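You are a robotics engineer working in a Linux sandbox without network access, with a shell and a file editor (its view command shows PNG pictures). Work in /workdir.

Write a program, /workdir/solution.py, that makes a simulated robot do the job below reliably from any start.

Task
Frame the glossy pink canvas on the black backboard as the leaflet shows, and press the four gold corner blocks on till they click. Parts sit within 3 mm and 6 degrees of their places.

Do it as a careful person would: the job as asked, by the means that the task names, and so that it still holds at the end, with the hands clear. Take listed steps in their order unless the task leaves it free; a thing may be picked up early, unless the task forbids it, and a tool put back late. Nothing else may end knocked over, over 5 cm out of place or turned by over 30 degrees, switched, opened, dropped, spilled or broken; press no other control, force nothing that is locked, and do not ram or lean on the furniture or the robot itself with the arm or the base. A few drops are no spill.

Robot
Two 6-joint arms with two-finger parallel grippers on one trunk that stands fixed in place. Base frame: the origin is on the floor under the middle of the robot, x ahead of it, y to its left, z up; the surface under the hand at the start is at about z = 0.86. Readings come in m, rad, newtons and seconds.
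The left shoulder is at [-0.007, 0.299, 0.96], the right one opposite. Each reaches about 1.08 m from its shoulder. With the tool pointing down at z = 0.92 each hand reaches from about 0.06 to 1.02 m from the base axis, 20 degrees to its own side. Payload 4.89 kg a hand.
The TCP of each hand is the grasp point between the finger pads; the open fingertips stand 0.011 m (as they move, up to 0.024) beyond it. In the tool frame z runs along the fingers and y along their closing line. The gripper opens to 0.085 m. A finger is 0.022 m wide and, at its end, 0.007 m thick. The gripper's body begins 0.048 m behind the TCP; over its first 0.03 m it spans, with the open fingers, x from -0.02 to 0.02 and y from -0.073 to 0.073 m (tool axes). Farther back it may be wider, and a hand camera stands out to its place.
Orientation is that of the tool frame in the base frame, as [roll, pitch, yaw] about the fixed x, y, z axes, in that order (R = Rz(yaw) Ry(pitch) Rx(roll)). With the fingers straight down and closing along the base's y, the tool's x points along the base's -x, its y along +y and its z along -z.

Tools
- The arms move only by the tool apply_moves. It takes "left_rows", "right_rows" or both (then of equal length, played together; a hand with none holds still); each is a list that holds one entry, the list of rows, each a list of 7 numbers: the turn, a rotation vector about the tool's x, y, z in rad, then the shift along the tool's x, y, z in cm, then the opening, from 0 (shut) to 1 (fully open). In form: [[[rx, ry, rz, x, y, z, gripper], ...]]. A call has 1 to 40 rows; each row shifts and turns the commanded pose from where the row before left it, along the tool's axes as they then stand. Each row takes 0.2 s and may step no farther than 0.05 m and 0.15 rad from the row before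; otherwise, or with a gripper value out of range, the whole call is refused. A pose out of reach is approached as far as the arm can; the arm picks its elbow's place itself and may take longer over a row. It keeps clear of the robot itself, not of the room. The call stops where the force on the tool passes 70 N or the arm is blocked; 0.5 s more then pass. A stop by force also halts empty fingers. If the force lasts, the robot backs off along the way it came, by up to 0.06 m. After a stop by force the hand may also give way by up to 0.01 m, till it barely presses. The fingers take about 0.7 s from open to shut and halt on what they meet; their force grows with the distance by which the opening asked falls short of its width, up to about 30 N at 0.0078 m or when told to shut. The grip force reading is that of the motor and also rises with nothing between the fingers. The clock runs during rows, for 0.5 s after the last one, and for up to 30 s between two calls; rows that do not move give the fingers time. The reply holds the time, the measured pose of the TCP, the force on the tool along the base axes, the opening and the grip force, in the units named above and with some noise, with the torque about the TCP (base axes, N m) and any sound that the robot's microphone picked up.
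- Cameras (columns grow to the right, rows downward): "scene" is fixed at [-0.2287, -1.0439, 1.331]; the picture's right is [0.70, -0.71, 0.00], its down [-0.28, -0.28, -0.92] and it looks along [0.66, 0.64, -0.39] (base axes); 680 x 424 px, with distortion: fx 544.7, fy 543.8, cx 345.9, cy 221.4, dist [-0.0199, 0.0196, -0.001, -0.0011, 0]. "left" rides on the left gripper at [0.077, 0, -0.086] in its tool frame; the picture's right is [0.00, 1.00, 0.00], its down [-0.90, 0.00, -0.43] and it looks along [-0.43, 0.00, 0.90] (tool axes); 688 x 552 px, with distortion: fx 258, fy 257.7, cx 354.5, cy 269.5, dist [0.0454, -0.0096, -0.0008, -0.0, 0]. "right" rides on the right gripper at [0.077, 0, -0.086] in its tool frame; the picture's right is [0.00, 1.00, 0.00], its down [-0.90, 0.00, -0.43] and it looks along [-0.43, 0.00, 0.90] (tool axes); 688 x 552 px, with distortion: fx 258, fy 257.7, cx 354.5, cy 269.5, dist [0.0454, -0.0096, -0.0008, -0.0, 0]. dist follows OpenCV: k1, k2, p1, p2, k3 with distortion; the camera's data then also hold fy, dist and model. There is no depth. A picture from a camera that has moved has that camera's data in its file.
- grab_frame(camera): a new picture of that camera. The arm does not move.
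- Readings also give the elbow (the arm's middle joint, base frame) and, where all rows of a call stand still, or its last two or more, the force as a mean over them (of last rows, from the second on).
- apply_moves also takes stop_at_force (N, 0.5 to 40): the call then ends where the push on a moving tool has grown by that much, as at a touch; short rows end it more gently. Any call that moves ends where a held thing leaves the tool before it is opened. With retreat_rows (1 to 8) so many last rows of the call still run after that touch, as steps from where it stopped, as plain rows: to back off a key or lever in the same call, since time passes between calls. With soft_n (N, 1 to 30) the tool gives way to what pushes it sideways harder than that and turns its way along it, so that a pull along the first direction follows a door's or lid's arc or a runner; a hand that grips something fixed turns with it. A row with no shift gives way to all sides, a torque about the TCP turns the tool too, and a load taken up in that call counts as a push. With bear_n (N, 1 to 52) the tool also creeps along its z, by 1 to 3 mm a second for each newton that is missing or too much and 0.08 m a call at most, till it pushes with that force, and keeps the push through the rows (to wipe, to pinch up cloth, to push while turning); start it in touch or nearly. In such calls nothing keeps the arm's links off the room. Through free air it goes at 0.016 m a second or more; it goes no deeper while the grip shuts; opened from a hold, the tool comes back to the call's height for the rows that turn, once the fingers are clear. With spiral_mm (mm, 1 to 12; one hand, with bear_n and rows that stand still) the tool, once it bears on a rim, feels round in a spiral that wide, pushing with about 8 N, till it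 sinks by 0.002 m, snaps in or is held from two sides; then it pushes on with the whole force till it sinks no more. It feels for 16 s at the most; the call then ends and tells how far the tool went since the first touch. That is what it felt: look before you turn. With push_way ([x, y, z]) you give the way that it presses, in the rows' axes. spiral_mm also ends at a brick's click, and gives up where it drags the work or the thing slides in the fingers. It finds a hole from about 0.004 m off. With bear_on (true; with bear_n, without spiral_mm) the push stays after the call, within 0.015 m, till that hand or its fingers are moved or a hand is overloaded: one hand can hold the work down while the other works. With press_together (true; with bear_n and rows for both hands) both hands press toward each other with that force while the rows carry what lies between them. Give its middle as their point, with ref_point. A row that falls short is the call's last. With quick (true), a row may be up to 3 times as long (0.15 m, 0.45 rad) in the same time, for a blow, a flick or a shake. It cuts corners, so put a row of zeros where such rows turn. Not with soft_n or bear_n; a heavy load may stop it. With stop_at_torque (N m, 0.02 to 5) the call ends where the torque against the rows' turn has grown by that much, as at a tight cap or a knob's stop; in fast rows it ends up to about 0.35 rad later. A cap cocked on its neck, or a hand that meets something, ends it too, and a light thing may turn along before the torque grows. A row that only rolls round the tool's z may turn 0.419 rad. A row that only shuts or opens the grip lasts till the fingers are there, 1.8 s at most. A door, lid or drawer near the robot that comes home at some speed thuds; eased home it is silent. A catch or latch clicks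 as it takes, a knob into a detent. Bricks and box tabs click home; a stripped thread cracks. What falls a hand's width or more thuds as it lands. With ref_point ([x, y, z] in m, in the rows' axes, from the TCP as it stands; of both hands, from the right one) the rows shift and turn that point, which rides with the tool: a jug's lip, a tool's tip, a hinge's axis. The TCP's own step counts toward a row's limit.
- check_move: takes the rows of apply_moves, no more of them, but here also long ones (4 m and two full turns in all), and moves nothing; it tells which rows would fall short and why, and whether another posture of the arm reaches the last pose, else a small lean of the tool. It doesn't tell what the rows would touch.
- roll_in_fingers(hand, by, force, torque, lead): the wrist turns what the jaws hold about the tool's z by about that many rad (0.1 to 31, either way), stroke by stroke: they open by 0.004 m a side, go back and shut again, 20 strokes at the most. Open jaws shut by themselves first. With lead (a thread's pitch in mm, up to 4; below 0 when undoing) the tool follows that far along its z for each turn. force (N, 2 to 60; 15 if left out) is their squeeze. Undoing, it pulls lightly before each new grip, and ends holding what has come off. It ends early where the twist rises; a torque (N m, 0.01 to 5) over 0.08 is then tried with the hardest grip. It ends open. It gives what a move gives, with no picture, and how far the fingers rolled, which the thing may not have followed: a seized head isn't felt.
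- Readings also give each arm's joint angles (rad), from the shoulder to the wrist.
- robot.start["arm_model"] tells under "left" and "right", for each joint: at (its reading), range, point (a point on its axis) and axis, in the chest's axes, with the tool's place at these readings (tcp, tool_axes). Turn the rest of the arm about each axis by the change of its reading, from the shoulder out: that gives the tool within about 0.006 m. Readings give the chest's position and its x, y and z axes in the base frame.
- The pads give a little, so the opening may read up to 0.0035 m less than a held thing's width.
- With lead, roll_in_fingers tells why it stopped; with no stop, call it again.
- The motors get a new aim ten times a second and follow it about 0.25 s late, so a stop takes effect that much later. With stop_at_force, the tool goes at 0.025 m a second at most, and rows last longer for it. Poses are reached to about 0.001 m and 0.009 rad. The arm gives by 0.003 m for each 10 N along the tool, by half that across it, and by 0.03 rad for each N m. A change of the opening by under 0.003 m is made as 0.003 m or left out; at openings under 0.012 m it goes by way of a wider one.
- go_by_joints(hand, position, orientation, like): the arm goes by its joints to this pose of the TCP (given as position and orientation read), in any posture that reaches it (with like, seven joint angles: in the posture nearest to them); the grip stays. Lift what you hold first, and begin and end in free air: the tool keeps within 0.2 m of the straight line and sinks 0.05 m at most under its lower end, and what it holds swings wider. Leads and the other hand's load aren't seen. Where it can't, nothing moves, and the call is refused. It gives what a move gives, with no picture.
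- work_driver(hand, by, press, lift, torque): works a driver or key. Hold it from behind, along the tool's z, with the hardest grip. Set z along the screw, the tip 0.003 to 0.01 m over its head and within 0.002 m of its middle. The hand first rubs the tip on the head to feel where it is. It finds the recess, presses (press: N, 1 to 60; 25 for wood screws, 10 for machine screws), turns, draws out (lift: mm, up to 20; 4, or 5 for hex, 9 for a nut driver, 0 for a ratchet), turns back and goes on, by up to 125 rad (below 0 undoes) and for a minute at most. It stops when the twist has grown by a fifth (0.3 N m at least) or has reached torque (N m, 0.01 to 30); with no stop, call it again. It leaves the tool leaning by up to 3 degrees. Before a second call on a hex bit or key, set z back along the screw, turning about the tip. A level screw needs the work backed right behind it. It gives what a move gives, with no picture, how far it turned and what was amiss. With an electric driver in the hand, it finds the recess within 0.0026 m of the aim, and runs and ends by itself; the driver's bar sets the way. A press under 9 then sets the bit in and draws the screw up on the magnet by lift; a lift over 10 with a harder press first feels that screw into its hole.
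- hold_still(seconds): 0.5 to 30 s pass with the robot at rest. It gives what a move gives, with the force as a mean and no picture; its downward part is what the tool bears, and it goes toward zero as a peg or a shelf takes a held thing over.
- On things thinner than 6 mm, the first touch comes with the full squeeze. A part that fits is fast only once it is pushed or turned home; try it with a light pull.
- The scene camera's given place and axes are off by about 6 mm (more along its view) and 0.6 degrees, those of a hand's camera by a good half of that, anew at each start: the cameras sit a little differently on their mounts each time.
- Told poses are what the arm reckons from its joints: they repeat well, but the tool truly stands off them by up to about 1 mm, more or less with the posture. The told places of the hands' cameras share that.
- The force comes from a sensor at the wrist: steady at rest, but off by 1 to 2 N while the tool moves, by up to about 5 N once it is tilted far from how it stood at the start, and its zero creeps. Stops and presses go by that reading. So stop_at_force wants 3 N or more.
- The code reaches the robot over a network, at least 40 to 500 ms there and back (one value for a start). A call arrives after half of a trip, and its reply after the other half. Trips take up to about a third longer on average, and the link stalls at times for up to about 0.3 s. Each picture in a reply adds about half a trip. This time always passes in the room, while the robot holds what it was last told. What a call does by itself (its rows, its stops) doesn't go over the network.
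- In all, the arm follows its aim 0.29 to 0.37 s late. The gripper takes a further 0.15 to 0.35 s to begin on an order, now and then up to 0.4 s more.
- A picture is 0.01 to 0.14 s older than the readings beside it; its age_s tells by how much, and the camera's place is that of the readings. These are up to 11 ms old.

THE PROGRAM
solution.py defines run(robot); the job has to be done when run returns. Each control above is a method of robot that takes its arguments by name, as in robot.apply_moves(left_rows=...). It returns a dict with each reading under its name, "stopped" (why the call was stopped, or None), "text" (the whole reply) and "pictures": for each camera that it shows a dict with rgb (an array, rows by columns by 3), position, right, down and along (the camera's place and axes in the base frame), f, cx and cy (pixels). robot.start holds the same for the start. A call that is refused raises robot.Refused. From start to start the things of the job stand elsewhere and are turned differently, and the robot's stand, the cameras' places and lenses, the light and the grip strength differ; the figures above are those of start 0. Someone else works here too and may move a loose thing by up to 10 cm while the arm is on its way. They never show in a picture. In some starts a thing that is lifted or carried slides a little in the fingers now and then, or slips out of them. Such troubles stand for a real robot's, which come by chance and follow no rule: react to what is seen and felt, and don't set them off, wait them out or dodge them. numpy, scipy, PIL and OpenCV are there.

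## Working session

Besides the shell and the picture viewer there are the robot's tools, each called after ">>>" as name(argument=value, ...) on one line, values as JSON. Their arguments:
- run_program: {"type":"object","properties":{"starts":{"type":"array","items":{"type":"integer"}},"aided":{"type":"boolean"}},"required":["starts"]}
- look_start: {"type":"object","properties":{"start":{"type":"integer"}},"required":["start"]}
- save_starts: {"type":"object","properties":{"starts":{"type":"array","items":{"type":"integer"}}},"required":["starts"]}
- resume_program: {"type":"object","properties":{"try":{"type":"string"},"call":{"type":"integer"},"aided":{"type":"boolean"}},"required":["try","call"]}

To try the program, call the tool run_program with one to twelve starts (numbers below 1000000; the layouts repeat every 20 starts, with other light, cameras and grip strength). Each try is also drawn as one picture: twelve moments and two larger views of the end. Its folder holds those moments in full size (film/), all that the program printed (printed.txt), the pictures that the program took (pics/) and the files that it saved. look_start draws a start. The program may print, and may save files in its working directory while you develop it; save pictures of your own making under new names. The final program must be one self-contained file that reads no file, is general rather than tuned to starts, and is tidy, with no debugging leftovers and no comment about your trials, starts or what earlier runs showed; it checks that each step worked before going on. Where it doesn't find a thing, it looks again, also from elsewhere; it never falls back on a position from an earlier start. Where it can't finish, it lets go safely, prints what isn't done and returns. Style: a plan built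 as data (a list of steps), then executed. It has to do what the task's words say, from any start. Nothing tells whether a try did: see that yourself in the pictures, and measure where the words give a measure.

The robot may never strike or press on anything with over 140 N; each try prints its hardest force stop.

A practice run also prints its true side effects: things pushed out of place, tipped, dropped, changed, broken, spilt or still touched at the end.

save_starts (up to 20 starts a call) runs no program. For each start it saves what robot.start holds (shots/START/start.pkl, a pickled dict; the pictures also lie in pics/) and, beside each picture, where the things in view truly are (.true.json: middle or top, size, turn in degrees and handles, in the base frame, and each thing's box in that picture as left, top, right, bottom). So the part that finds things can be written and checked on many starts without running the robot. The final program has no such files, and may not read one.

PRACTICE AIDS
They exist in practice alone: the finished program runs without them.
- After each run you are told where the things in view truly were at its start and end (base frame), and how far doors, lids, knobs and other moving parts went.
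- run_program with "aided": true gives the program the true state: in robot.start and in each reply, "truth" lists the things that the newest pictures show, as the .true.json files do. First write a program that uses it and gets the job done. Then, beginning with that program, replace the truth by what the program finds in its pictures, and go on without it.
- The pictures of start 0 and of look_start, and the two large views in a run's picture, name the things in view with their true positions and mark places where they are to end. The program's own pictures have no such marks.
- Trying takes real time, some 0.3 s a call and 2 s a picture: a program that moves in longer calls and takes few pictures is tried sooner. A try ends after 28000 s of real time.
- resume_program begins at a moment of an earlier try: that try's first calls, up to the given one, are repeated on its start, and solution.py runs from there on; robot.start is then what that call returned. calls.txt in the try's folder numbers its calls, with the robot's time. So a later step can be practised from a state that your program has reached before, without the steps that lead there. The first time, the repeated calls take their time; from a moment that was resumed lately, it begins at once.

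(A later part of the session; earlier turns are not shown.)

```bash
cd /workdir/dev; sed -n 420,928p p4_job.py
```

```text
            up, over = (at_height(end, max(height, end[2, 3])) for end in (here, goal))
            for delay, turning in enumerate(([], [pose(over[:3, 3], up[:3, :3])], [pose(up[:3, 3], over[:3, :3])])):
                if all(cost > detour + 0.1 * delay for cost, _ in routes):
                    goals = [up, *turning, over, goal]
                    frames = arms.path(hand, goals, 0.015)[1:-1]
                    crowding = sum(self.crowding(carry(frame, points), things) for frame in frames)
                    cost = crowding + max(strain(hand, frame) for frame in frames) + detour + 0.1 * delay
                    if all(cost < other for other, _ in routes) and arms.reaches(hand, goals):
                        routes.append((cost, goals))
        if routes:
            arms.move(hand, *routes[-1][1], step=0.025 if hand in self.held else 0.04)
        if gap(arms.pose(hand), goal) > 0.02:
            raise Setback(f"the {hand} hand does not reach its place")

    def park(self, hand):
        if gap(self.arms.pose(hand), PARKED[hand]) > 0.02:
            self.travel(hand, PARKED[hand])

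    # ------------------------------------------------------------ the canvas

    def cradle_depth(self, hand, canvas):
        """How far a hand's fingers can reach down past the canvas's edge, with what lies beside it."""
        things, points = [(TABLETOP, ITSELF), *self.things(canvas)], hand_points(CRADLE_OPENING)

        def cost(depth):
            return intrusion(carry(cradle(canvas.pose, -0.008, {hand: depth})[hand], points), things) - 200 * depth

        return min(CRADLE_DEPTHS, key=cost)

    def lay_canvas(self):
        """Carries the canvas between both hands and lets it down on the riser."""
        if RISER in self.filled:
            return
        arms, part = self.arms, self.next_part(RISER)
        part.pose = squared_to(part.pose, yaw_of(self.board))
        depths = {hand: self.cradle_depth(hand, part) for hand in HANDS}
        for hand, tool in cradle(part.pose, -0.02, depths).items():
            arms.grip[hand] = CRADLE_OPENING
            self.travel(hand, shifted(tool, Z * 0.07))
        views = [arms.look(hand) for hand in HANDS]
        self.sight(part, views)
        self.sight_board(views)
        arms.move_both(cradle(shifted(part.pose, Z * 0.035), -0.008, depths))
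        if arms.move_both(cradle(part.pose, -0.008, depths), step=0.003, stop_at_force=5):
            raise Setback("something is in the way beside the canvas")
        grip = CanvasGrip(arms, part.pose, depths)
        self.loose.remove(part)
        self.unsure = RISER
        try:
            grip.clamp()
            seat = self.board @ RISER.pose
            grip.go(at_height(part.pose, grip.HEIGHT), at_height(seat, grip.HEIGHT))
            for height in (0.016, 0.015, 0.015):
                views = [arms.look(hand) for hand in HANDS]
                canvas = grip.sight(views)
                goal = shifted(levelled(self.sight_board(views, [(CANVAS, canvas)]) @ RISER.pose), Z * height)
                if gap(goal, canvas) < 0.0015:
                    break
                grip.go(goal @ inverse(levelled(canvas)) @ grip.frame)
            grip.go(shifted(grip.frame, -Z * 0.013), feeling=True)
        except Setback:
            grip.put_back()
            raise
        finally:
            grip.release()
        if not self.review(RISER, [arms.look(hand) for hand in HANDS]):
            raise Setback("the canvas does not sit on the riser")

    # ------------------------------------------------------------ picking up

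    def next_part(self, seat):
        """Of the loose parts that suit the seat, one that has fallen on the board, else the easiest to take."""
        parts = self.of_kind(seat.kind)
        if not parts:
            raise Setback(f"no {seat.kind.name} is to be seen")
        on_board = [part for part in parts if np.abs(carry(inverse(self.board), part.pivot[:3, 3])).max() < 0.125]
        return min(on_board or parts, key=lambda part: self.best_grip(part, seat).cost if seat.kind.holds else 0)

    def best_grip(self, part, seat, hands=HANDS):
        """The grip that crowds the neighbours least, strains no arm and has not failed before."""
        things, choices, best = self.near(part.pose, part), [], None
        over_seat = pose(carry(self.board @ seat.pose, Z * 0.13), DOWN)
        for (tool, hold, reluctance), hand in itertools.product(grips(part), hands):
            reluctance += 5 * gap(tool, PARKED[hand]) + strain(hand if hold.sets else OTHER[hand], over_seat)
            reluctance += 8 * sum(gap(tool, other) < 0.012 and norm(rotvec(inverse(tool) @ other)) < 0.25
                                  for other in self.misgrips)
            choices += [Grip(reluctance + tightness, hand, tool, hold, spare)
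                        for spare, tightness in ((0.016, 0), (0.011, 1), (0.007, 3))]
        if not choices:
            raise Setback(f"the {part.kind.name} lies where it can't be gripped")
        for grip in sorted(choices, key=lambda grip: grip.cost):
            if best and grip.cost > best.cost:
                break
            cost = grip.cost + strain(grip.hand, grip.tool) + strain(grip.hand, grip.tool @ pose(-Z * 0.09))
            if not best or cost < best.cost:
                cost += self.crowding(carry(grip.tool, sweep(grip.hold.width, grip.spare)), things)
                best = grip._replace(cost=cost) if not best or cost < best.cost else best
        return best

    def sight(self, part, views):
        """Takes a resting part's pose from close pictures."""
        seen, share = part.located(views, self.near(part.pose, part), 0.85 if part.leans else 0.6)
        if share < SEEN:
            self.missightings.append(part.pose)
            raise Setback(f"the {part.kind.name} is not where it was")
        part.pose = seen.pose

    def way_out(self, part, seat):
        """The hand, its pose and the shift for towing a part to open table; None if it is better taken as it lies."""
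        things, skin = self.near(part.pose, part), carry(part.pose, part.kind.shape.skin)
        misses = sum(gap(tool, part.pivot) < 0.08 for tool in self.misgrips)
        hardship = self.best_grip(part, seat).cost + 6 * misses - EASY_GRIP
        if hardship < 0 or abs(part.pose[2, 2]) > 0.7 or skin[:, 2].min() > TABLE + 0.004:
            return None
        choices, middle = [], part.pivot[:3, 3]
        for length, bearing in itertools.product((0.06, 0.09), np.radians(range(0, 360, 30))):
            way = turn(Z * bearing) @ X
            shift, tips = way * length, middle + way * (0.3 * ((skin - middle) @ way).max() - 0.01) + Z * 0.013
            swept = np.concatenate([skin + shift * share for share in (0.3, 0.6, 1, 1.3)])
            if swept[:, 0].min() < self.area[0, 0] + 0.02:
                continue
            toil = intrusion(swept, self.near(shifted(part.pose, shift), part)) + 100 * self.clutter.cover(swept)
            for hand, axes in itertools.product(HANDS, (pointing(bearing, -0.35), pointing(bearing + np.pi, 0.35))):
                tool = pose(tips, axes) @ pose(-Z * tip_reach(0))
                fingers = np.concatenate([carry(tool, hand_points(0)), carry(tool, hand_points(0.05)) + shift])
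                cost = toil + self.crowding(fingers, things) + strain(hand, tool) + strain(hand, shifted(tool, shift))
                choices.append((cost + 3 * gap(tool, PARKED[hand]), (hand, tool, shift)))
        return min([(hardship, None), *choices], key=lambda choice: choice[0])[1]

    def tow(self, part, hand, tool, shift):
        """Presses the shut fingers on a lying part and draws it along the table."""
        arms, before = self.arms, part.pivot
        self.park(OTHER[hand])
        arms.grip[hand] = 0
        self.travel(hand, tool @ pose(-Z * 0.08))
        self.sight(part, [arms.look(hand)])
        tool = shifted(tool, part.pivot[:3, 3] - before[:3, 3])
        arms.move(hand, tool @ pose(-Z * 0.035))
        if not 0.003 < arms.feel(hand, tool @ pose(Z * 0.01), 4) < 0.02:
            raise Setback(f"the fingers do not get at the {part.kind.name}")
        arms.bear(hand, 8)
        arms.move(hand, shifted(arms.pose(hand), shift), step=0.004, bear_n=8, stop_at_force=12)
        part.pose = shifted(part.pose, (arms.pose(hand) - tool)[:3, 3] * (1, 1, 0))
        arms.back_off(hand, 0.05)

    def pick(self, part, seat):
        """Takes a part off the table, looking on the way in till its place is sure; gives the hand and its hold."""
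        arms, grip, views = self.arms, self.best_grip(part, seat), []
        hand = grip.hand
        self.park(OTHER[hand])
        self.misgrips.append(grip.tool)
        for distance in (0.09, 0.04, 0.06, 0.04):
            self.misgrips.pop()
            grip, before = self.best_grip(part, seat, [hand]), part.pose
            self.misgrips.append(grip.tool)
            arms.grip[hand] = grip.hold.width + grip.spare
            self.travel(hand, grip.tool @ pose(-Z * distance))
            views.append(arms.look(hand))
            self.sight(part, views)
            shift = carry(part.pose, grip.hold.tips) - carry(before, grip.hold.tips)
            if len(views) > 1 and norm(shift) < 0.003 and norm(rotvec(inverse(before) @ part.pose)) < 0.12:
                break
        tool = shifted(grip.tool, shift)
        arms.move(hand, tool @ pose(-Z * 0.03), rest=2)
        idle = arms.force(hand)
        if arms.feel(hand, tool) > 0.006:
            raise Setback(f"something is in the way at the {part.kind.name}")
        if arms.reading["stopped"]:
            arms.back_off(hand, 0.001)
        self.close_on(hand, part, grip.hold, part.pose)
        arms.move(hand, shifted(tool, Z * 0.012), step=0.006, rest=3)
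        if norm(arms.force(hand) - idle) > 4.5:
            arms.move(hand, tool, step=0.006)
            self.let_go(hand, grip.spare)
            raise Setback(f"the {part.kind.name} does not come free")
        self.misgrips.pop()
        arms.back_off(hand, 0.03)
        self.regard(hand)
        return hand, grip.hold

    def close_on(self, hand, part, hold, frame):
        """Shuts the fingers, which square the part between them, and notes how it then sits there."""
        width = self.arms.set_grip(hand, 0)
        if abs(width - hold.width) > 0.003:
            self.arms.set_grip(hand, max(width, hold.width) + 0.01)
            raise Setback(f"the fingers did not close on the {part.kind.name}")
        in_tool = inverse(self.arms.pose(hand)) @ frame
        side = in_tool[:3, :3] @ hold.side
        axes = turn(Y * np.arctan2(-side[2], side[0])) @ hold.tool[:3, :3].T
        self.held[hand] = part, pose(carry(in_tool, hold.tips) * (1, 0, 1) - axes @ hold.tips, axes)

    def regard(self, hand, *more_views):
        """Sees how the part sits in the fingers; gives the hand's own picture and the part's pose."""
        part, in_tool = self.held[hand]
        view = self.arms.look(hand)
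        if self.arms.opening(hand) < EMPTY:
            raise Setback(f"the {part.kind.name} has slipped out")
        frame, share, _ = locate([view, *more_views], [(part.kind.shape, ITSELF)], view.tool @ in_tool,
                                 view.tool @ pose(Z * 0.018), IN_HAND_DOUBT, self.near(view.tool), IN_HAND_SLIDE)
        if share < SEEN:
            raise Setback(f"the {part.kind.name} does not sit in the fingers as it should")
        self.held[hand] = part, inverse(view.tool) @ frame
        return view, frame

    def meeting(self, giver):
        """Where to hold a part out, and the hold by which the other hand takes it, at right angles to the giver."""
        part, in_tool = self.held[giver]
        giving, taker = inverse(in_tool), OTHER[giver]
        giving_hand = [(gripper_shape(self.arms.opening(giver)), giving), (CAMERA_CASE, giving)]
        choices = []
        for hold in (hold for hold in part.kind.holds if abs(hold.way @ giving[:3, 2]) < 0.7):
            down, across = unit(giving[:3, 2] + hold.way), unit(giving[:3, 2] - hold.way) * SIDE[giver]
            axes = np.array([np.cross(across, down), -across, -down])
            clash = intrusion(carry(hold.tool, sweep(hold.width, TAKING_SPARE)), giving_hand)
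            choices.append((hold.reluctance + clash + 2 * (axes @ hold.side)[0] + 1000 * hold.way[2], hold, axes))
        _, hold, axes = min(choices, key=lambda choice: choice[0])
        tools = {giver: giving, taker: hold.tool @ pose(-Z * 0.1)}
        points = np.concatenate([carry(tool, hand_points(0.05)[::3]) for tool in (*tools.values(), hold.tool)])

        def cost(shown):
            place, spin = carry(shown, hold.tips), norm(rotvec(shown[:3, :3] @ axes.T))
            over_board = max(0, 0.2 - norm((place - self.board[:3, 3])[:2]))
            return (30 * place[2] + 30 * over_board + 5 * gap(shown, self.arms.pose(giver)) + 3 * spin
                    + sum(strain(hand, shown @ tool) for hand, tool in tools.items())
                    + self.crowding(carry(shown, points), self.near(shown)))

        places = itertools.product(self.area[0, 0] + np.array([0.13, 0.19, 0.25]), np.arange(-0.24, 0.3, 0.06),
                                   TABLE + np.array([0.11, 0.14, 0.18]), (0, -0.7, 0.7))
        return min((flat(*place) @ pose(-axes @ hold.tips, axes) for place in places), key=cost), hold

    def hand_over(self, giver):
        """Passes the part to the other hand, a quarter turn nearer to upright; gives that hand and its hold."""
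        arms, taker = self.arms, OTHER[giver]
        (part, in_tool), (shown, hold) = self.held[giver], self.meeting(giver)
        self.travel(giver, shown @ inverse(in_tool))
        frame = self.regard(giver)[1]
        arms.grip[taker] = hold.width + TAKING_SPARE
        self.travel(taker, frame @ hold.tool @ pose(-Z * 0.1))
        arms.move(taker, frame @ hold.tool @ pose(-Z * 0.035), step=0.02)
        view = arms.look(taker)
        frame, share, _ = locate([view], [(part.kind.shape, ITSELF)], self.regard(giver, view)[1],
                                 view.tool @ pose(Z * 0.055), (0.003, 0.003, 0.002, 0.015, 0.015, 0.015))
        if share < SEEN or arms.feel(taker, frame @ hold.tool) > 0.004:
            raise Setback(f"the {taker} hand does not get at the {part.kind.name}")
        self.close_on(taker, part, hold, frame)
        del self.held[giver]
        arms.set_grip(giver, arms.opening(giver) + 0.022)
        arms.back_off(giver, 0.07)
        self.park(giver)
        return taker, hold

    # ------------------------------------------------------------ setting in

    def set_part(self, seat):
        """Fetches a bar or a block and lets it down on the pegs of its seat."""
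        if seat in self.filled:
            return
        arms, part = self.arms, self.next_part(seat)
        if way_out := self.way_out(part, seat):
            self.tow(part, *way_out)
        hand, hold = self.pick(part, seat)
        while not hold.sets:
            hand, hold = self.hand_over(hand)
        arms.snapped, self.unsure = False, seat
        self.insert(hand, seat)
        if arms.snapped:
            self.clicked.add(seat)
        self.let_go(hand, 0.011)
        arms.back_off(hand, 0.04)
        if not self.review(seat, [arms.look(hand)]):
            self.unsure = seat
            raise Setback(f"the {part.kind.name} does not sit in its place")

    def handiest_turn(self, hand, seat):
        """The seat's pose, turned to suit the wrist and the room, and so that the camera sees it from outside."""
        def cost(place):
            tool = self.board @ place @ inverse(self.held[hand][1])
            inside = tool[:3, 0] @ self.board[:3, :3] @ seat.outward < -0.5
            return (abs(swing_and_heading(tool)[1]) + 2 * inside + strain(hand, shifted(tool, Z * 0.07))
                    + self.crowding(carry(tool, hand_points(0.04)), []))

        return min((seat.pose @ flat(0, 0, 0, k * 2 * np.pi / seat.turns) for k in range(seat.turns)), key=cost)

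    def aim(self, hand, place):
        """Looks at the held part and the board; gives the part's pose in its place's frame and the tool's goal."""
        view, frame = self.regard(hand)
        goal = levelled(self.sight_board([view], [(self.held[hand][0].kind.shape, frame)]) @ place)
        return inverse(goal) @ frame, goal @ inverse(self.held[hand][1])

    def insert(self, hand, seat):
        """Comes down just outside the seat, moves in over the pegs by sight, and sinks the part onto them."""
        arms, place, name = self.arms, self.handiest_turn(hand, seat), seat.kind.name
        high, low = Z * (BLOCK_HEIGHT + 0.012), Z * (seat.peg + 0.006)
        aside = self.board[:3, :3] @ seat.outward * 0.005
        self.travel(hand, shifted(self.board @ place @ inverse(self.held[hand][1]), high + aside))
        for spiral in (2, 3, 5):
            goal = self.aim(hand, place)[1]
            arms.move(hand, shifted(goal, high + aside), step=0.02)
            if arms.feel(hand, shifted(goal, low + aside)) > 0.004:
                raise Setback(f"something is in the {name}'s way")
            for _ in range(4):
                miss, goal = self.aim(hand, place)
                if not within(miss, 0.012, 0.09) or within(miss, 0.0012, 0.015):
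                    break
                arms.feel(hand, shifted(goal, low))
            if within(miss, 0.004, 0.09) and self.sink(hand, seat, place, goal, spiral):
                return
            arms.back_off(hand, 0.002 + max(arms.force(hand)[2], 0) * GIVE)
            if arms.feel(hand, at_height(arms.pose(hand), goal[2, 3] + low[2]), 6) > 0.006:
                return
            arms.move(hand, shifted(arms.pose(hand), aside), shifted(arms.pose(hand), high - low + aside), step=0.01)
        raise Setback(f"the {name} does not go on")

    def sink(self, hand, seat, place, goal, spiral):
        """Lowers the part onto its pegs: by touch, then with a push, then feeling round; tells whether it is on."""
        arms, deep = self.arms, seat.peg - 0.007
        arms.feel(hand, shifted(goal, -Z * 0.003))
        for search in ({}, {"spiral_mm": spiral}):
            if arms.pose(hand)[2, 3] - goal[2, 3] > deep and arms.opening(hand) > EMPTY:
                arms.bear(hand, 11, **search)
        if arms.snapped:
            return True
        miss = self.aim(hand, place)[0]
        return within(miss, 0.005, 0.1) and miss[2, 3] < deep + 0.002

    def let_go(self, hand, spare):
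        self.loose.remove(self.held.pop(hand)[0])
        self.arms.set_grip(hand, self.arms.opening(hand) + spare)

    def press(self, seat):
        """Presses a corner block down with the shut fingers till it clicks."""
        if seat in self.clicked or self.presses.count(seat) == 2:
            return
        arms = self.arms
        hand = min(HANDS, key=lambda hand: gap(arms.pose(hand), self.board @ seat.pose))
        self.park(OTHER[hand])
        heading, arms.grip[hand] = swing_and_heading(arms.pose(hand))[1], 0

        def over_block(height):
            return pose(carry(self.board @ seat.pose, Z * (BLOCK_HEIGHT + height + tip_reach(0))), pointing(heading))

        self.travel(hand, over_block(0.03))
        arms.set_grip(hand, 0)
        self.sight_board([arms.look(hand)])
        arms.snapped = False
        if arms.feel(hand, over_block(-0.003), 4) > 0.016:
            raise Setback("the corner block stands too high")
        for force in (24, 34, 45):
            if not arms.snapped:
                arms.bear(hand, force)
        self.presses.append(seat)
        if arms.snapped:
            self.clicked.add(seat)
        arms.back_off(hand, 0.06)
        if seat not in self.clicked:
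            raise Setback("the corner block does not click")

    def inspect(self):
        """Looks the finished frame over."""
        views = self.look_at_board()
        amiss = [seat.kind.name for seat in self.filled if not self.sits(seat, views)]
        if amiss:
            raise Setback(f"a {amiss[0]} does not seem to sit in its place")

    # ------------------------------------------------------------ clearing the hands

    def put_down(self, hand):
        """Sets the held part down on free table, well away from the board, and lets go."""
        arms, (part, in_tool) = self.arms, self.held[hand]
        axis = max(np.concatenate([in_tool[:3, :3].T, -in_tool[:3, :3].T]), key=lambda axis: axis[2])
        upright = pose(axes=turn(np.cross(axis, Z)))
        skin = carry(upright @ in_tool, part.kind.shape.skin)
        room = np.concatenate([carry(upright, hand_points(0.06)), skin * (1.3, 2, 1) - Z * 0.006])
        tools = [pose((x, SIDE[hand] * y, TABLE + skin[:, 2].max()), pointing(heading))
                 for x in self.board[0, 3] + np.arange(0, 0.3, 0.04) for y in np.arange(-0.2, 0.45, 0.04)
                 for heading in (0, 1.5)]
        tools.sort(key=lambda tool: self.crowding(carry(tool, room), self.things()) + 3 * gap(tool, arms.pose(hand))
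                   + 60 * max(0, 0.26 - gap(tool, self.board)) + strain(hand, shifted(tool, Z * 0.1) @ upright))
        for tool in tools[:21:10]:
            with suppress(Setback):
                self.travel(hand, shifted(tool, Z * (CRUISE - TABLE)) @ upright)
                if arms.feel(hand, shifted(tool, -Z * 0.004) @ upright, 4) < 0.012:
                    break
        else:
            arms.feel(hand, at_height(arms.pose(hand), TABLE + 0.03), 4)
        self.let_go(hand, 0.016)

    def free_hands(self):
        """Lets go of everything safely and takes both hands away."""
        arms = self.arms
        for hand in sorted(HANDS, key=lambda hand: hand in self.held):
            if hand in self.held and arms.opening(hand) > EMPTY:
                self.put_down(hand)
            self.held.pop(hand, None)
            if gap(arms.pose(hand), PARKED[hand]) > 0.02:
                if arms.pose(hand)[2, 3] < 1.1:
                    arms.back_off(hand, 0.05)
                if self.clutter:
                    self.park(hand)
                else:
                    arms.move(hand, at_height(arms.pose(hand), 1.18), PARKED[hand])


class CanvasGrip:
    """The canvas clamped lightly between the finger edges of both hands."""
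    PUSH, STIFFNESS, HEIGHT = 5.0, 900.0, TABLE + 0.06

    def __init__(self, arms, frame, depths):
        self.arms, self.frame, self.home, self.depths, self.squeeze = arms, frame, frame, depths, -0.008
        self.idle = 0.0
        arms.play({hand: [arms.pose(hand)] for hand in HANDS}, rest=3)
        self.idle = self.push()

    def push(self):
        return (self.arms.force("left") - self.arms.force("right")) @ self.frame[:3, 1] / 2 - self.idle

    def shift(self, frames, **options):
        tools = [cradle(frame, self.squeeze, self.depths) for frame in frames]
        paths = {hand: [self.arms.pose(hand)] + [tool[hand] for tool in tools] for hand in HANDS}
        self.frame = frames[-1]
        return self.arms.play(paths, **options)

    def clamp(self):
        """Closes in till the push is right."""
        for _ in range(8):
            if abs(self.push() - self.PUSH) < 1:
                return
            if self.squeeze > 0.014:
                break
            self.squeeze += np.clip((self.PUSH - self.push()) / self.STIFFNESS, -0.002, 0.005)
            self.shift([self.frame], rest=3)
        raise Setback("the canvas is not between the hands")

    def go(self, *goals, feeling=False):
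        """Carries the canvas slowly through the goals, minding the push on the way."""
        for goal in goals:
            start, change = self.frame, inverse(self.frame) @ goal
            count = int(max(gap(start, goal) / 0.004, norm(rotvec(change)) / 0.02)) + 1
            frames = [nudged(start, np.append(change[:3, 3], rotvec(change)) * (k + 1) / count) for k in range(count)]
            if feeling:
                self.shift(frames, stop_at_force=5)
                return
            for first in range(0, count, 15):
                self.shift(frames[first:first + 15], rest=3)
                self.clamp()

    def sight(self, views):
        """The canvas's pose; if it has tipped between the hands, the one to which the riser will level it."""
        widths, doubt = CANVAS_SIDE - np.arange(0, 0.011, 0.002), (0.003, 0.003, 0.002, 0.02, 0.02, 0.02)
        shapes = [Shape([slab(CANVAS_SIDE, width, 0, CANVAS_HEIGHT)]) for width in widths]
        match = max((fit(views, [(shape, ITSELF)], self.frame, doubt) for shape in shapes), key=lambda item: item.share)
        return match.pose if match.share > SEEN else self.frame

    def put_back(self):
        if self.push() > 2:
            self.go(at_height(self.frame, self.HEIGHT), at_height(self.home, self.HEIGHT))
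            self.go(self.home, feeling=True)

    def release(self):
        """Takes the hands apart and then up."""
        arms, apart = self.arms, self.frame[:3, 1] * (0.006 + max(self.squeeze, 0) / 2)
        arms.move_both({hand: shifted(arms.pose(hand), apart * side) for hand, side in SIDE.items()}, step=0.01)
        arms.move_both({hand: shifted(arms.pose(hand), Z * 0.07) for hand in HANDS}, step=0.01)


# ---------------------------------------------------------------- the plan

class Step(NamedTuple):
    """A step of the plan; one whose work is done already does nothing."""
    words: str
    action: Callable
    arguments: tuple = ()


PLAN = [Step("clear the hands", Job.free_hands),
        Step("find the parts", Job.survey),
        Step("lay the canvas on the riser", Job.lay_canvas),
        *(Step(f"set the {name} bar", Job.set_part, (seat,)) for name, seat in SIDES.items()),
        *(Step(f"{verb} the {name} block", action, (seat,))
          for name, seat in CORNERS.items() for verb, action in (("set", Job.set_part), ("press", Job.press))),
        Step("check the frame", Job.inspect),
        Step("take the hands away", Job.free_hands)]
TRIES_PER_STEP = 8


def execute(job, plan):
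    """Runs the steps in order; gives the one that met with a setback, if any."""
    for step in plan:
        try:
            step.action(job, *step.arguments)
        except Setback as setback:
            print(f"Setback while trying to {step.words}: {setback}.")
            return step
    return None


def run(robot):
    """Goes through the plan, from the top again after each setback, till it is done or a step has failed too often."""
    job, failures = Job(robot), []
    while (step := execute(job, PLAN)) and failures.count(step) < TRIES_PER_STEP - 1:
        failures.append(step)
    if step:
        execute(job, PLAN[-1:])
        print("Not done:", "; ".join(later.words for later in PLAN[PLAN.index(step):-1]))
    elif len(job.clicked) < len(CORNERS):
        silent = [name for name, seat in CORNERS.items() if seat not in job.clicked]
        print("Not done: no click was heard from these corner blocks:", ", ".join(silent))
    else:
        print("The canvas is framed and the four corner blocks have clicked.")
```

```bash
cd /workdir/dev; cat p1_geom.py; cat hooks.py hooks2.py hooks3.py hooks4.py lg.sh
```

```text
"""Frames the canvas: canvas on the riser, four bars on their dowels, four corner blocks on their pins."""
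import itertools
import re
from contextlib import suppress
from dataclasses import dataclass
from functools import cached_property, lru_cache
from typing import Callable, NamedTuple

import cv2
import numpy as np
from scipy import ndimage
from scipy.spatial.transform import Rotation

HANDS = ("left", "right")
OTHER = {"left": "right", "right": "left"}
SIDE = {"left": 1, "right": -1}
TABLE = 0.86
FULL_OPENING = 0.085
QUARTER = np.pi / 2
X, Y, Z = np.eye(3)
DOWN = np.diag([-1.0, 1.0, -1.0])
ITSELF = np.eye(4)


class Setback(Exception):
    """A step did not come out as it should."""


# ---------------------------------------------------------------- poses

def turn(vector):
    return Rotation.from_rotvec(vector).as_matrix()


def unit(vector):
    return vector / norm(vector)


def rotvec(matrix):
    return Rotation.from_matrix(matrix[:3, :3]).as_rotvec()


def pose(place=(0, 0, 0), axes=np.eye(3)):
    out = np.eye(4)
    out[:3, :3], out[:3, 3] = axes, place
    return out


def flat(x, y, z, yaw):
    return pose((x, y, z), turn(Z * yaw))


def carry(frame, points):
    return points @ frame[:3, :3].T + frame[:3, 3]


def inverse(frame):
    return pose(-frame[:3, :3].T @ frame[:3, 3], frame[:3, :3].T)


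def nudged(frame, change):
    """The frame shifted and turned along its own axes."""
    return frame @ pose(change[:3], turn(change[3:]))


def shifted(frame, shift):
    """The frame shifted along the base axes."""
    return pose(shift) @ frame


def at_height(frame, z):
    return shifted(frame, Z * (z - frame[2, 3]))


def yaw_of(frame):
    return np.arctan2(frame[1, 0], frame[0, 0])


def wrapped(angle, period=2 * np.pi):
    return (angle + period / 2) % period - period / 2


def norm(vector):
    return np.linalg.norm(vector, axis=-1)


def ramp(value, low, high):
    return np.clip((value - low) / (high - low), 0, 1)


def gap(a, b):
    return norm(a[:3, 3] - b[:3, 3])


def pointing(heading, tilt=0.0, lean=0.0):
    """Tool axes: fingers down, camera behind, then tilted toward the heading and leaned sideways."""
    return turn(Z * heading) @ turn(-Y * tilt) @ turn(X * lean) @ DOWN


def swing_and_heading(frame):
    """Splits the tool's axes into a heading and the shortest swing away from straight down."""
    axis = np.cross(-Z, frame[:3, 2])
    swing = axis / max(norm(axis), 1e-9) * np.arctan2(norm(axis), -frame[2, 2])
    return swing, yaw_of(turn(-swing) @ frame[:3, :3] @ DOWN)


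# ---------------------------------------------------------------- shapes

def slab(length, width, foot, top, x=0.0, y=0.0):
    return (x - length / 2, y - width / 2, foot), (x + length / 2, y + width / 2, top)


class Shape:
    """A part made of boxes, with points sampled along their edges."""

    def __init__(self, boxes, step=0.005):
        self.boxes = np.array(boxes, float)
        points, along, faces, widths = [], [], [], []
        axes = np.eye(3)
        for box, a, (i, j) in itertools.product(self.boxes, range(3), itertools.product((0, 1), repeat=2)):
            b, c = (a + 1) % 3, (a + 2) % 3
            size = box[1] - box[0]
            count = int((size / step)[a])
            for k in range(count):
                point = box[0] + size * (axes[a] * (k + 1) / (count + 1) + axes[b] * i + axes[c] * j)
                points.append(point)
                along.append(axes[a])
                faces.append((axes[b] * (2 * i - 1), axes[c] * (2 * j - 1)))
                widths.append((size[c], size[b]))
        self.points, self.along, self.faces, self.widths = map(np.array, (points, along, faces, widths))

    def hides(self, points, eye, margin):
        """Which points lie behind this shape, seen from the eye (all in the shape's frame)."""
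        way = eye - points
        way[np.abs(way) < 1e-9] = 1e-9
        a = (self.boxes[:, :1] - margin - points) / way
        b = (self.boxes[:, 1:] + margin - points) / way
        enter, leave = np.minimum(a, b).max(2), np.maximum(a, b).min(2)
        return ((enter < leave) & (leave > 0) & (enter < 1)).any(0)

    @cached_property
    def skin(self):
        """Points all over the boxes' faces."""
        points = []
        for low, high in self.boxes:
            counts = np.ceil((high - low) / np.clip(min(high - low) / 2, 0.004, 0.016)).astype(int) + 1
            lattice = np.array(list(itertools.product(*map(np.linspace, low, high, counts))))
            points.append(lattice[((lattice == low) | (lattice == high)).any(1)])
        return np.concatenate(points)

    @cached_property
    def core(self):
        """Points a little way inside."""
        return self.skin + (self.skin.mean(0) - self.skin) / 4

    def distance(self, points):
        outside = np.maximum(self.boxes[:, :1] - points, points - self.boxes[:, 1:])
        return (norm(np.maximum(outside, 0)) + np.minimum(outside.max(2), 0)).min(0)


BOARD_TOP, LEDGE, RISER_TOP, PIN_TOP, DOWEL_TOP, PIN_RING = 0.0085, 0.0225, 0.032, 0.0235, 0.0205, 0.091
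CANVAS_SIDE, CANVAS_HEIGHT, STAND_HEIGHT = 0.15, 0.018, 0.03
BAR_LENGTH, BAR_WIDTH, BAR_HEIGHT, DOWEL_PLACE = 0.161, 0.018, 0.046, 0.045
SHAFT, SHAFT_LENGTH, CAP, BLOCK_HEIGHT = 0.0197, 0.046, 0.0296, 0.056

BOARD = Shape([slab(0.204, 0.204, 0, BOARD_TOP), slab(0.1, 0.1, BOARD_TOP, LEDGE),
               slab(0.075, 0.075, LEDGE, RISER_TOP)])
PEGS = Shape([slab(0.006, 0.006, BOARD_TOP, top, *(turn(Z * k * QUARTER) @ (PIN_RING, y, 0))[:2]) for k in range(4)
              for y, top in ((-DOWEL_PLACE, DOWEL_TOP), (DOWEL_PLACE, DOWEL_TOP), (PIN_RING, PIN_TOP))], 1.0)
TABLETOP = Shape([slab(3, 3, TABLE - 0.05, TABLE)], 1.0)
CANVAS = Shape([slab(CANVAS_SIDE, CANVAS_SIDE, 0, CANVAS_HEIGHT)])
STAND = Shape([slab(0.1, 0.1, 0, STAND_HEIGHT)])
BAR = Shape([slab(BAR_LENGTH, BAR_WIDTH, 0, BAR_HEIGHT)], (0.004, 0.0013, 0.003))
BLOCK = Shape([slab(SHAFT, SHAFT, 0, SHAFT_LENGTH), slab(CAP, CAP, SHAFT_LENGTH, BLOCK_HEIGHT)], 0.0025)
HOLDER = Shape([slab(0.208, 0.04, 0, 0.008),
                *(slab(0.006, 0.006, 0.008, 0.02, x) for x in (-0.078, -0.026, 0.026, 0.078))], 0.0125)


def tip_reach(opening):
    """How far the fingertips stand beyond the TCP; they swing on an arc."""
    return np.sqrt(0.057 ** 2 - (opening / 2 - 0.0055) ** 2) - 0.033


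@lru_cache(maxsize=None)
def gripper_shape(opening):
    tip, half, knuckle = tip_reach(opening), opening / 2, max(opening / 4, 0.008)
    boxes = [((-0.035, -0.035, -0.22), (0.035, 0.035, -0.08)), ((-0.02, -0.04, -0.08), (0.02, 0.04, -0.053)),
             ((-0.06, -0.02, -0.11), (-0.03, 0.02, -0.07))]
    for side in (1, -1):
        for x, inner, outer, back, front in ((0.011, half, half + 0.0075, tip - 0.037, tip),
                                             (0.008, half, half + 0.014, tip - 0.037, tip - 0.005),
                                             (0.013, half, half + 0.021, tip - 0.045, tip - 0.033),
                                             (0.02, knuckle, half + 0.033, -0.045, tip - 0.042),
                                             (0.02, knuckle, 0.056 + 0.4 * half, -0.09, -0.045)):
            y = sorted((side * inner, side * outer))
            boxes.append(((-x, y[0], back), (x, y[1], front)))
    return Shape(boxes, 1.0)


CAMERA = np.array([0.077, 0.0, -0.086])
CAMERA_CASE = Shape([(CAMERA - (0.04, 0.014, 0.03), CAMERA + 0.014)], 1.0)


def hand_points(opening):
    return np.concatenate([gripper_shape(opening).skin, CAMERA_CASE.skin])


# ---- dev hooks
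import pickle, time
np.set_printoptions(precision=4, suppress=True, linewidth=170)
TRUTH = []
CALLS = [0]
_print, LOG = print, [None]
def print(*a):
    if LOG[0] is None: return _print(*a)
    _print(*a, file=LOG[0], flush=True)
    if str(a[0]).startswith(('Setback', 'Not done', 'The canvas', 'Trace', 'cpu')): _print(*a)
_look, _play = Arms.look, Arms.play
COUNT = [0]
VERBOSE = [True]
def look(self, hand):
    v = _look(self, hand); COUNT[0] += 1; v.number = COUNT[0]
    if self.reading.get('truth'): TRUTH[:] = self.reading['truth']
    pic = {k: x for k, x in self.reading['pictures'][hand].items() if k != 'rgb'}
    pickle.dump(dict(pic=pic, hand=hand, call=CALLS[0], reading={k: x for k, x in self.reading.items() if k != 'pictures'}, mount={h: m.copy() for h, m in self.mount.items()}, bias={h: m.copy() for h, m in self.bias.items()}, tone={h: m.copy() for h, m in self.table_tone.items()}), open('v%03d.pkl' % COUNT[0], 'wb'))
    if VERBOSE[0]: print('   look', COUNT[0], hand, 'call', CALLS[0])
    return v
def play(self, paths, rest=0, **o):
    s = _play(self, paths, rest, **o); r = self.reading
    extra = [l[:17] if l.startswith('stopped in row') and 'as was asked' in l else l for l in r['text'].split('\n') if not l.startswith(('left_', 'right_', 'chest', 'clock')) and 'joints allow' not in l]
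    if VERBOSE[0]:
        print('   t%.0f c%d' % (r['clock'], CALLS[0]), *['%s %s e%s F%s op %.1f' % (h[0], np.round(self.pose(h)[:3, 3] * 1000, 1), np.round((self.pose(h) - p[-1])[:3, 3] * 1000, 1), r[h + '_wrist_force'], r[h + '_opening'] * 1000) for h, p in paths.items()], *o.keys(), *extra)
    return s
Arms.look, Arms.play = look, play
def fmt(T):
    return '%s rpy%s' % (np.round(T[:3, 3] * 1000, 1), np.round(Rotation.from_matrix(T[:3, :3]).as_euler('xyz', degrees=True), 1))
def true_poses(things, name):
    out = []
    for t in things:
        if t['name'] != name: continue
        c, yaw = np.array(t['centre']), np.radians(t['yaw'])
        if name == 'corner block':
            out.append(pose(c, turn(Z * (yaw + np.pi)) @ turn(Y * np.radians(t['tilt']))) @ pose((0, 0, -0.0285)))
        else:
            out.append(flat(c[0], c[1], c[2] - t['size'][2] / 2, yaw))
    return out


# ---- dev hooks 2
import traceback, sys
NAMES = {id(BOARD): 'frame backboard', id(CANVAS): 'glossy pink canvas', id(BAR): 'frame bar', id(BLOCK): 'corner block', id(HOLDER): 'corner block holder', id(STAND): 'painting block'}
MID = {id(BOARD): .016, id(CANVAS): .009, id(BAR): .023, id(BLOCK): .0285, id(HOLDER): .01, id(STAND): .015}
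def versus(shape, frame):
    c = carry(frame, Z * MID.get(id(shape), .009))
    ts = [t for t in TRUTH if t['name'] == NAMES.get(id(shape), 'glossy pink canvas')]
    if not ts: return ''
    t = min(ts, key=lambda t: norm(c - t['centre']))
    return 'err %s T %s %s' % (np.round((c - t['centre']) * 1000, 1), t['yaw'], t.get('tilt'))
_locate, _fit = locate, fit
DEPTH = [0]
def locate(views, parts, frame, *a):
    DEPTH[0] += 1; t = time.process_time()
    m = _locate(views, parts, frame, *a); DEPTH[0] -= 1; out, share = m[:2]
    print('  L', sys._getframe(1).f_code.co_name, NAMES.get(id(parts[0][0])), [v.number for v in views], '%.2f n%d' % m[1:], fmt(out), 'moved %.1f %.1f' % (gap(frame, out) * 1000, np.degrees(norm(rotvec(inverse(frame) @ out)))), versus(parts[0][0], out))
    return m
def fit(views, parts, start, *a, **k):
    m = _fit(views, parts, start, *a, **k); out, share = m[:2]
    if not DEPTH[0]: print('  F', sys._getframe(1).f_code.co_name, NAMES.get(id(parts[0][0])), [v.number for v in views], '%.2f n%d' % m[1:], fmt(out), versus(parts[0][0], out))
    return m
def traced(name):
    f = getattr(Job, name)
    def g(self, *a, **k):
        t = time.process_time()
        print('>>', name, *[x if isinstance(x, (str, int)) else fmt(x.pose) if isinstance(x, (Part, Seat)) else '' for x in a], 't%.0f' % self.arms.reading['clock'], 'call', CALLS[0])
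        r = f(self, *a, **k)
        if name == 'survey':
            for p in self.loose: print('   loose', p.kind.name, fmt(p.pose), versus(p.kind.shape, p.pose))
            pickle.dump(dict(board=self.board, loose=[(p.kind.name, p.pose) for p in self.loose], standing=np.packbits(self.clutter.standing), shape=self.clutter.standing.shape), open('survey%03d.pkl' % COUNT[0], 'wb'))
        if name in ('best_grip',): print('   grip cost %.1f' % r.cost, r.hand, fmt(r.tool), r.hold.tips, r.spare, '%.1fs' % (time.process_time() - t))
        if name in ('sits', 'sink'): print('  ', name, r)
        if name == 'meeting': print('   meeting', fmt(r[0]), r[1].side, r[1].tips, '%.1fs' % (time.process_time() - t))
        return r
    g.__name__ = name
    setattr(Job, name, g); return f, g
SWAP = dict(traced(n) for n in dir(Job) if n in ('survey', 'calibrate', 'lay_canvas', 'pick', 'best_grip', 'hand_over', 'insert', 'sits', 'set_part', 'inspect', 'put_down', 'free_hands', 'press', 'meeting', 'sink', 'tow'))
PLAN[:] = [Step(w, SWAP.get(s, s), a) for w, s, a in PLAN]
class Counting:
    def __init__(s, r): s.r = r
    def __getattr__(s, k):
        v = getattr(s.r, k)
        if k in ('apply_moves', 'grab_frame', 'hold_still', 'go_by_joints', 'check_move'):
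            def f(*a, **kw):
                CALLS[0] += 1; return v(*a, **kw)
            return f
        return v
_run = run
def run(robot):
    t = time.process_time(); LOG[0] = open('log.txt', 'w')
    try: _run(Counting(robot))
    except Exception: print(traceback.format_exc())
    print('cpu %.0f' % (time.process_time() - t), 'calls', CALLS[0], 'looks', COUNT[0])


# ---- dev hooks 3: open the fingers in mid-carry to practise the recovery
JOBS, DROPS = [], []
DROP_P, DROP_MAX = 0.3, 5
_init, _move = Job.__init__, Arms.move
def init(self, robot):
    _init(self, robot); JOBS.append(self)
    self.rng = np.random.default_rng(int(robot.start['pictures']['left']['rgb'].sum()) % 100000)
def move(self, hand, *goals, step=0.04, **o):
    j = JOBS[0]; path = self.path(hand, goals, step)
    caller = sys._getframe(2).f_code.co_name
    if not o and list(j.held) == [hand] and self.opening(hand) > EMPTY and len(DROPS) < DROP_MAX and caller != 'put_down' and j.rng.random() < DROP_P * (1 if len(goals) > 2 else 0.25):
        self.play({hand: path[:j.rng.integers(2, len(path) + 1)]})
        self.set_grip(hand, self.opening(hand) + 0.006); self.play({hand: [self.pose(hand)]}, rest=2); self.set_grip(hand, 0)
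        DROPS.append(1)
        raise Setback('TEST DROP at %s' % np.round(self.pose(hand)[:3, 3], 2))
    return _move(self, hand, *goals, step=step, **o)
Job.__init__, Arms.move = init, move


# ---- dev hooks 4: shallow canvas grip, eager towing
CRADLE_DEPTHS = (-0.009,)
EASY_GRIP = 8
#!/bin/bash
# lg.sh run [level]: digest of a log
d=$(ls -d /workdir/runs/$1 /workdir/runs/$1_* 2>/dev/null| head -1); f=$d/log.txt
awk '/^>> survey/{s=1;print;next} s&&/^   loose/{print;next} s&&/^(>> (calib|sits)|Setb|   sits)/{print;next} s&&/^>> /{s=0} !s{print}' $f > /tmp/lg.txt; f=/tmp/lg.txt
case ${2:-1} in
 0) grep -E "^(>> (survey|put)|Setback|Not done|The canvas|Trace|cpu|  File|[A-Za-z]*Error)" $f;;
 1) grep -vE "^   look|best_grip|grip cost|genexpr|^   t[0-9]" $f;;
 2) grep -vE "^   look|best_grip|grip cost|genexpr" $f;;
 3) grep -vE "^   look|best_grip|genexpr" $f;;
esac | sed 's/frame backboard/board/; s/corner block/block/; s/frame bar/bar/; s/glossy pink //; s/stop_at_force/saf/; s/  */ /g; s/\[ /[/g; s/ \]/]/g'
```

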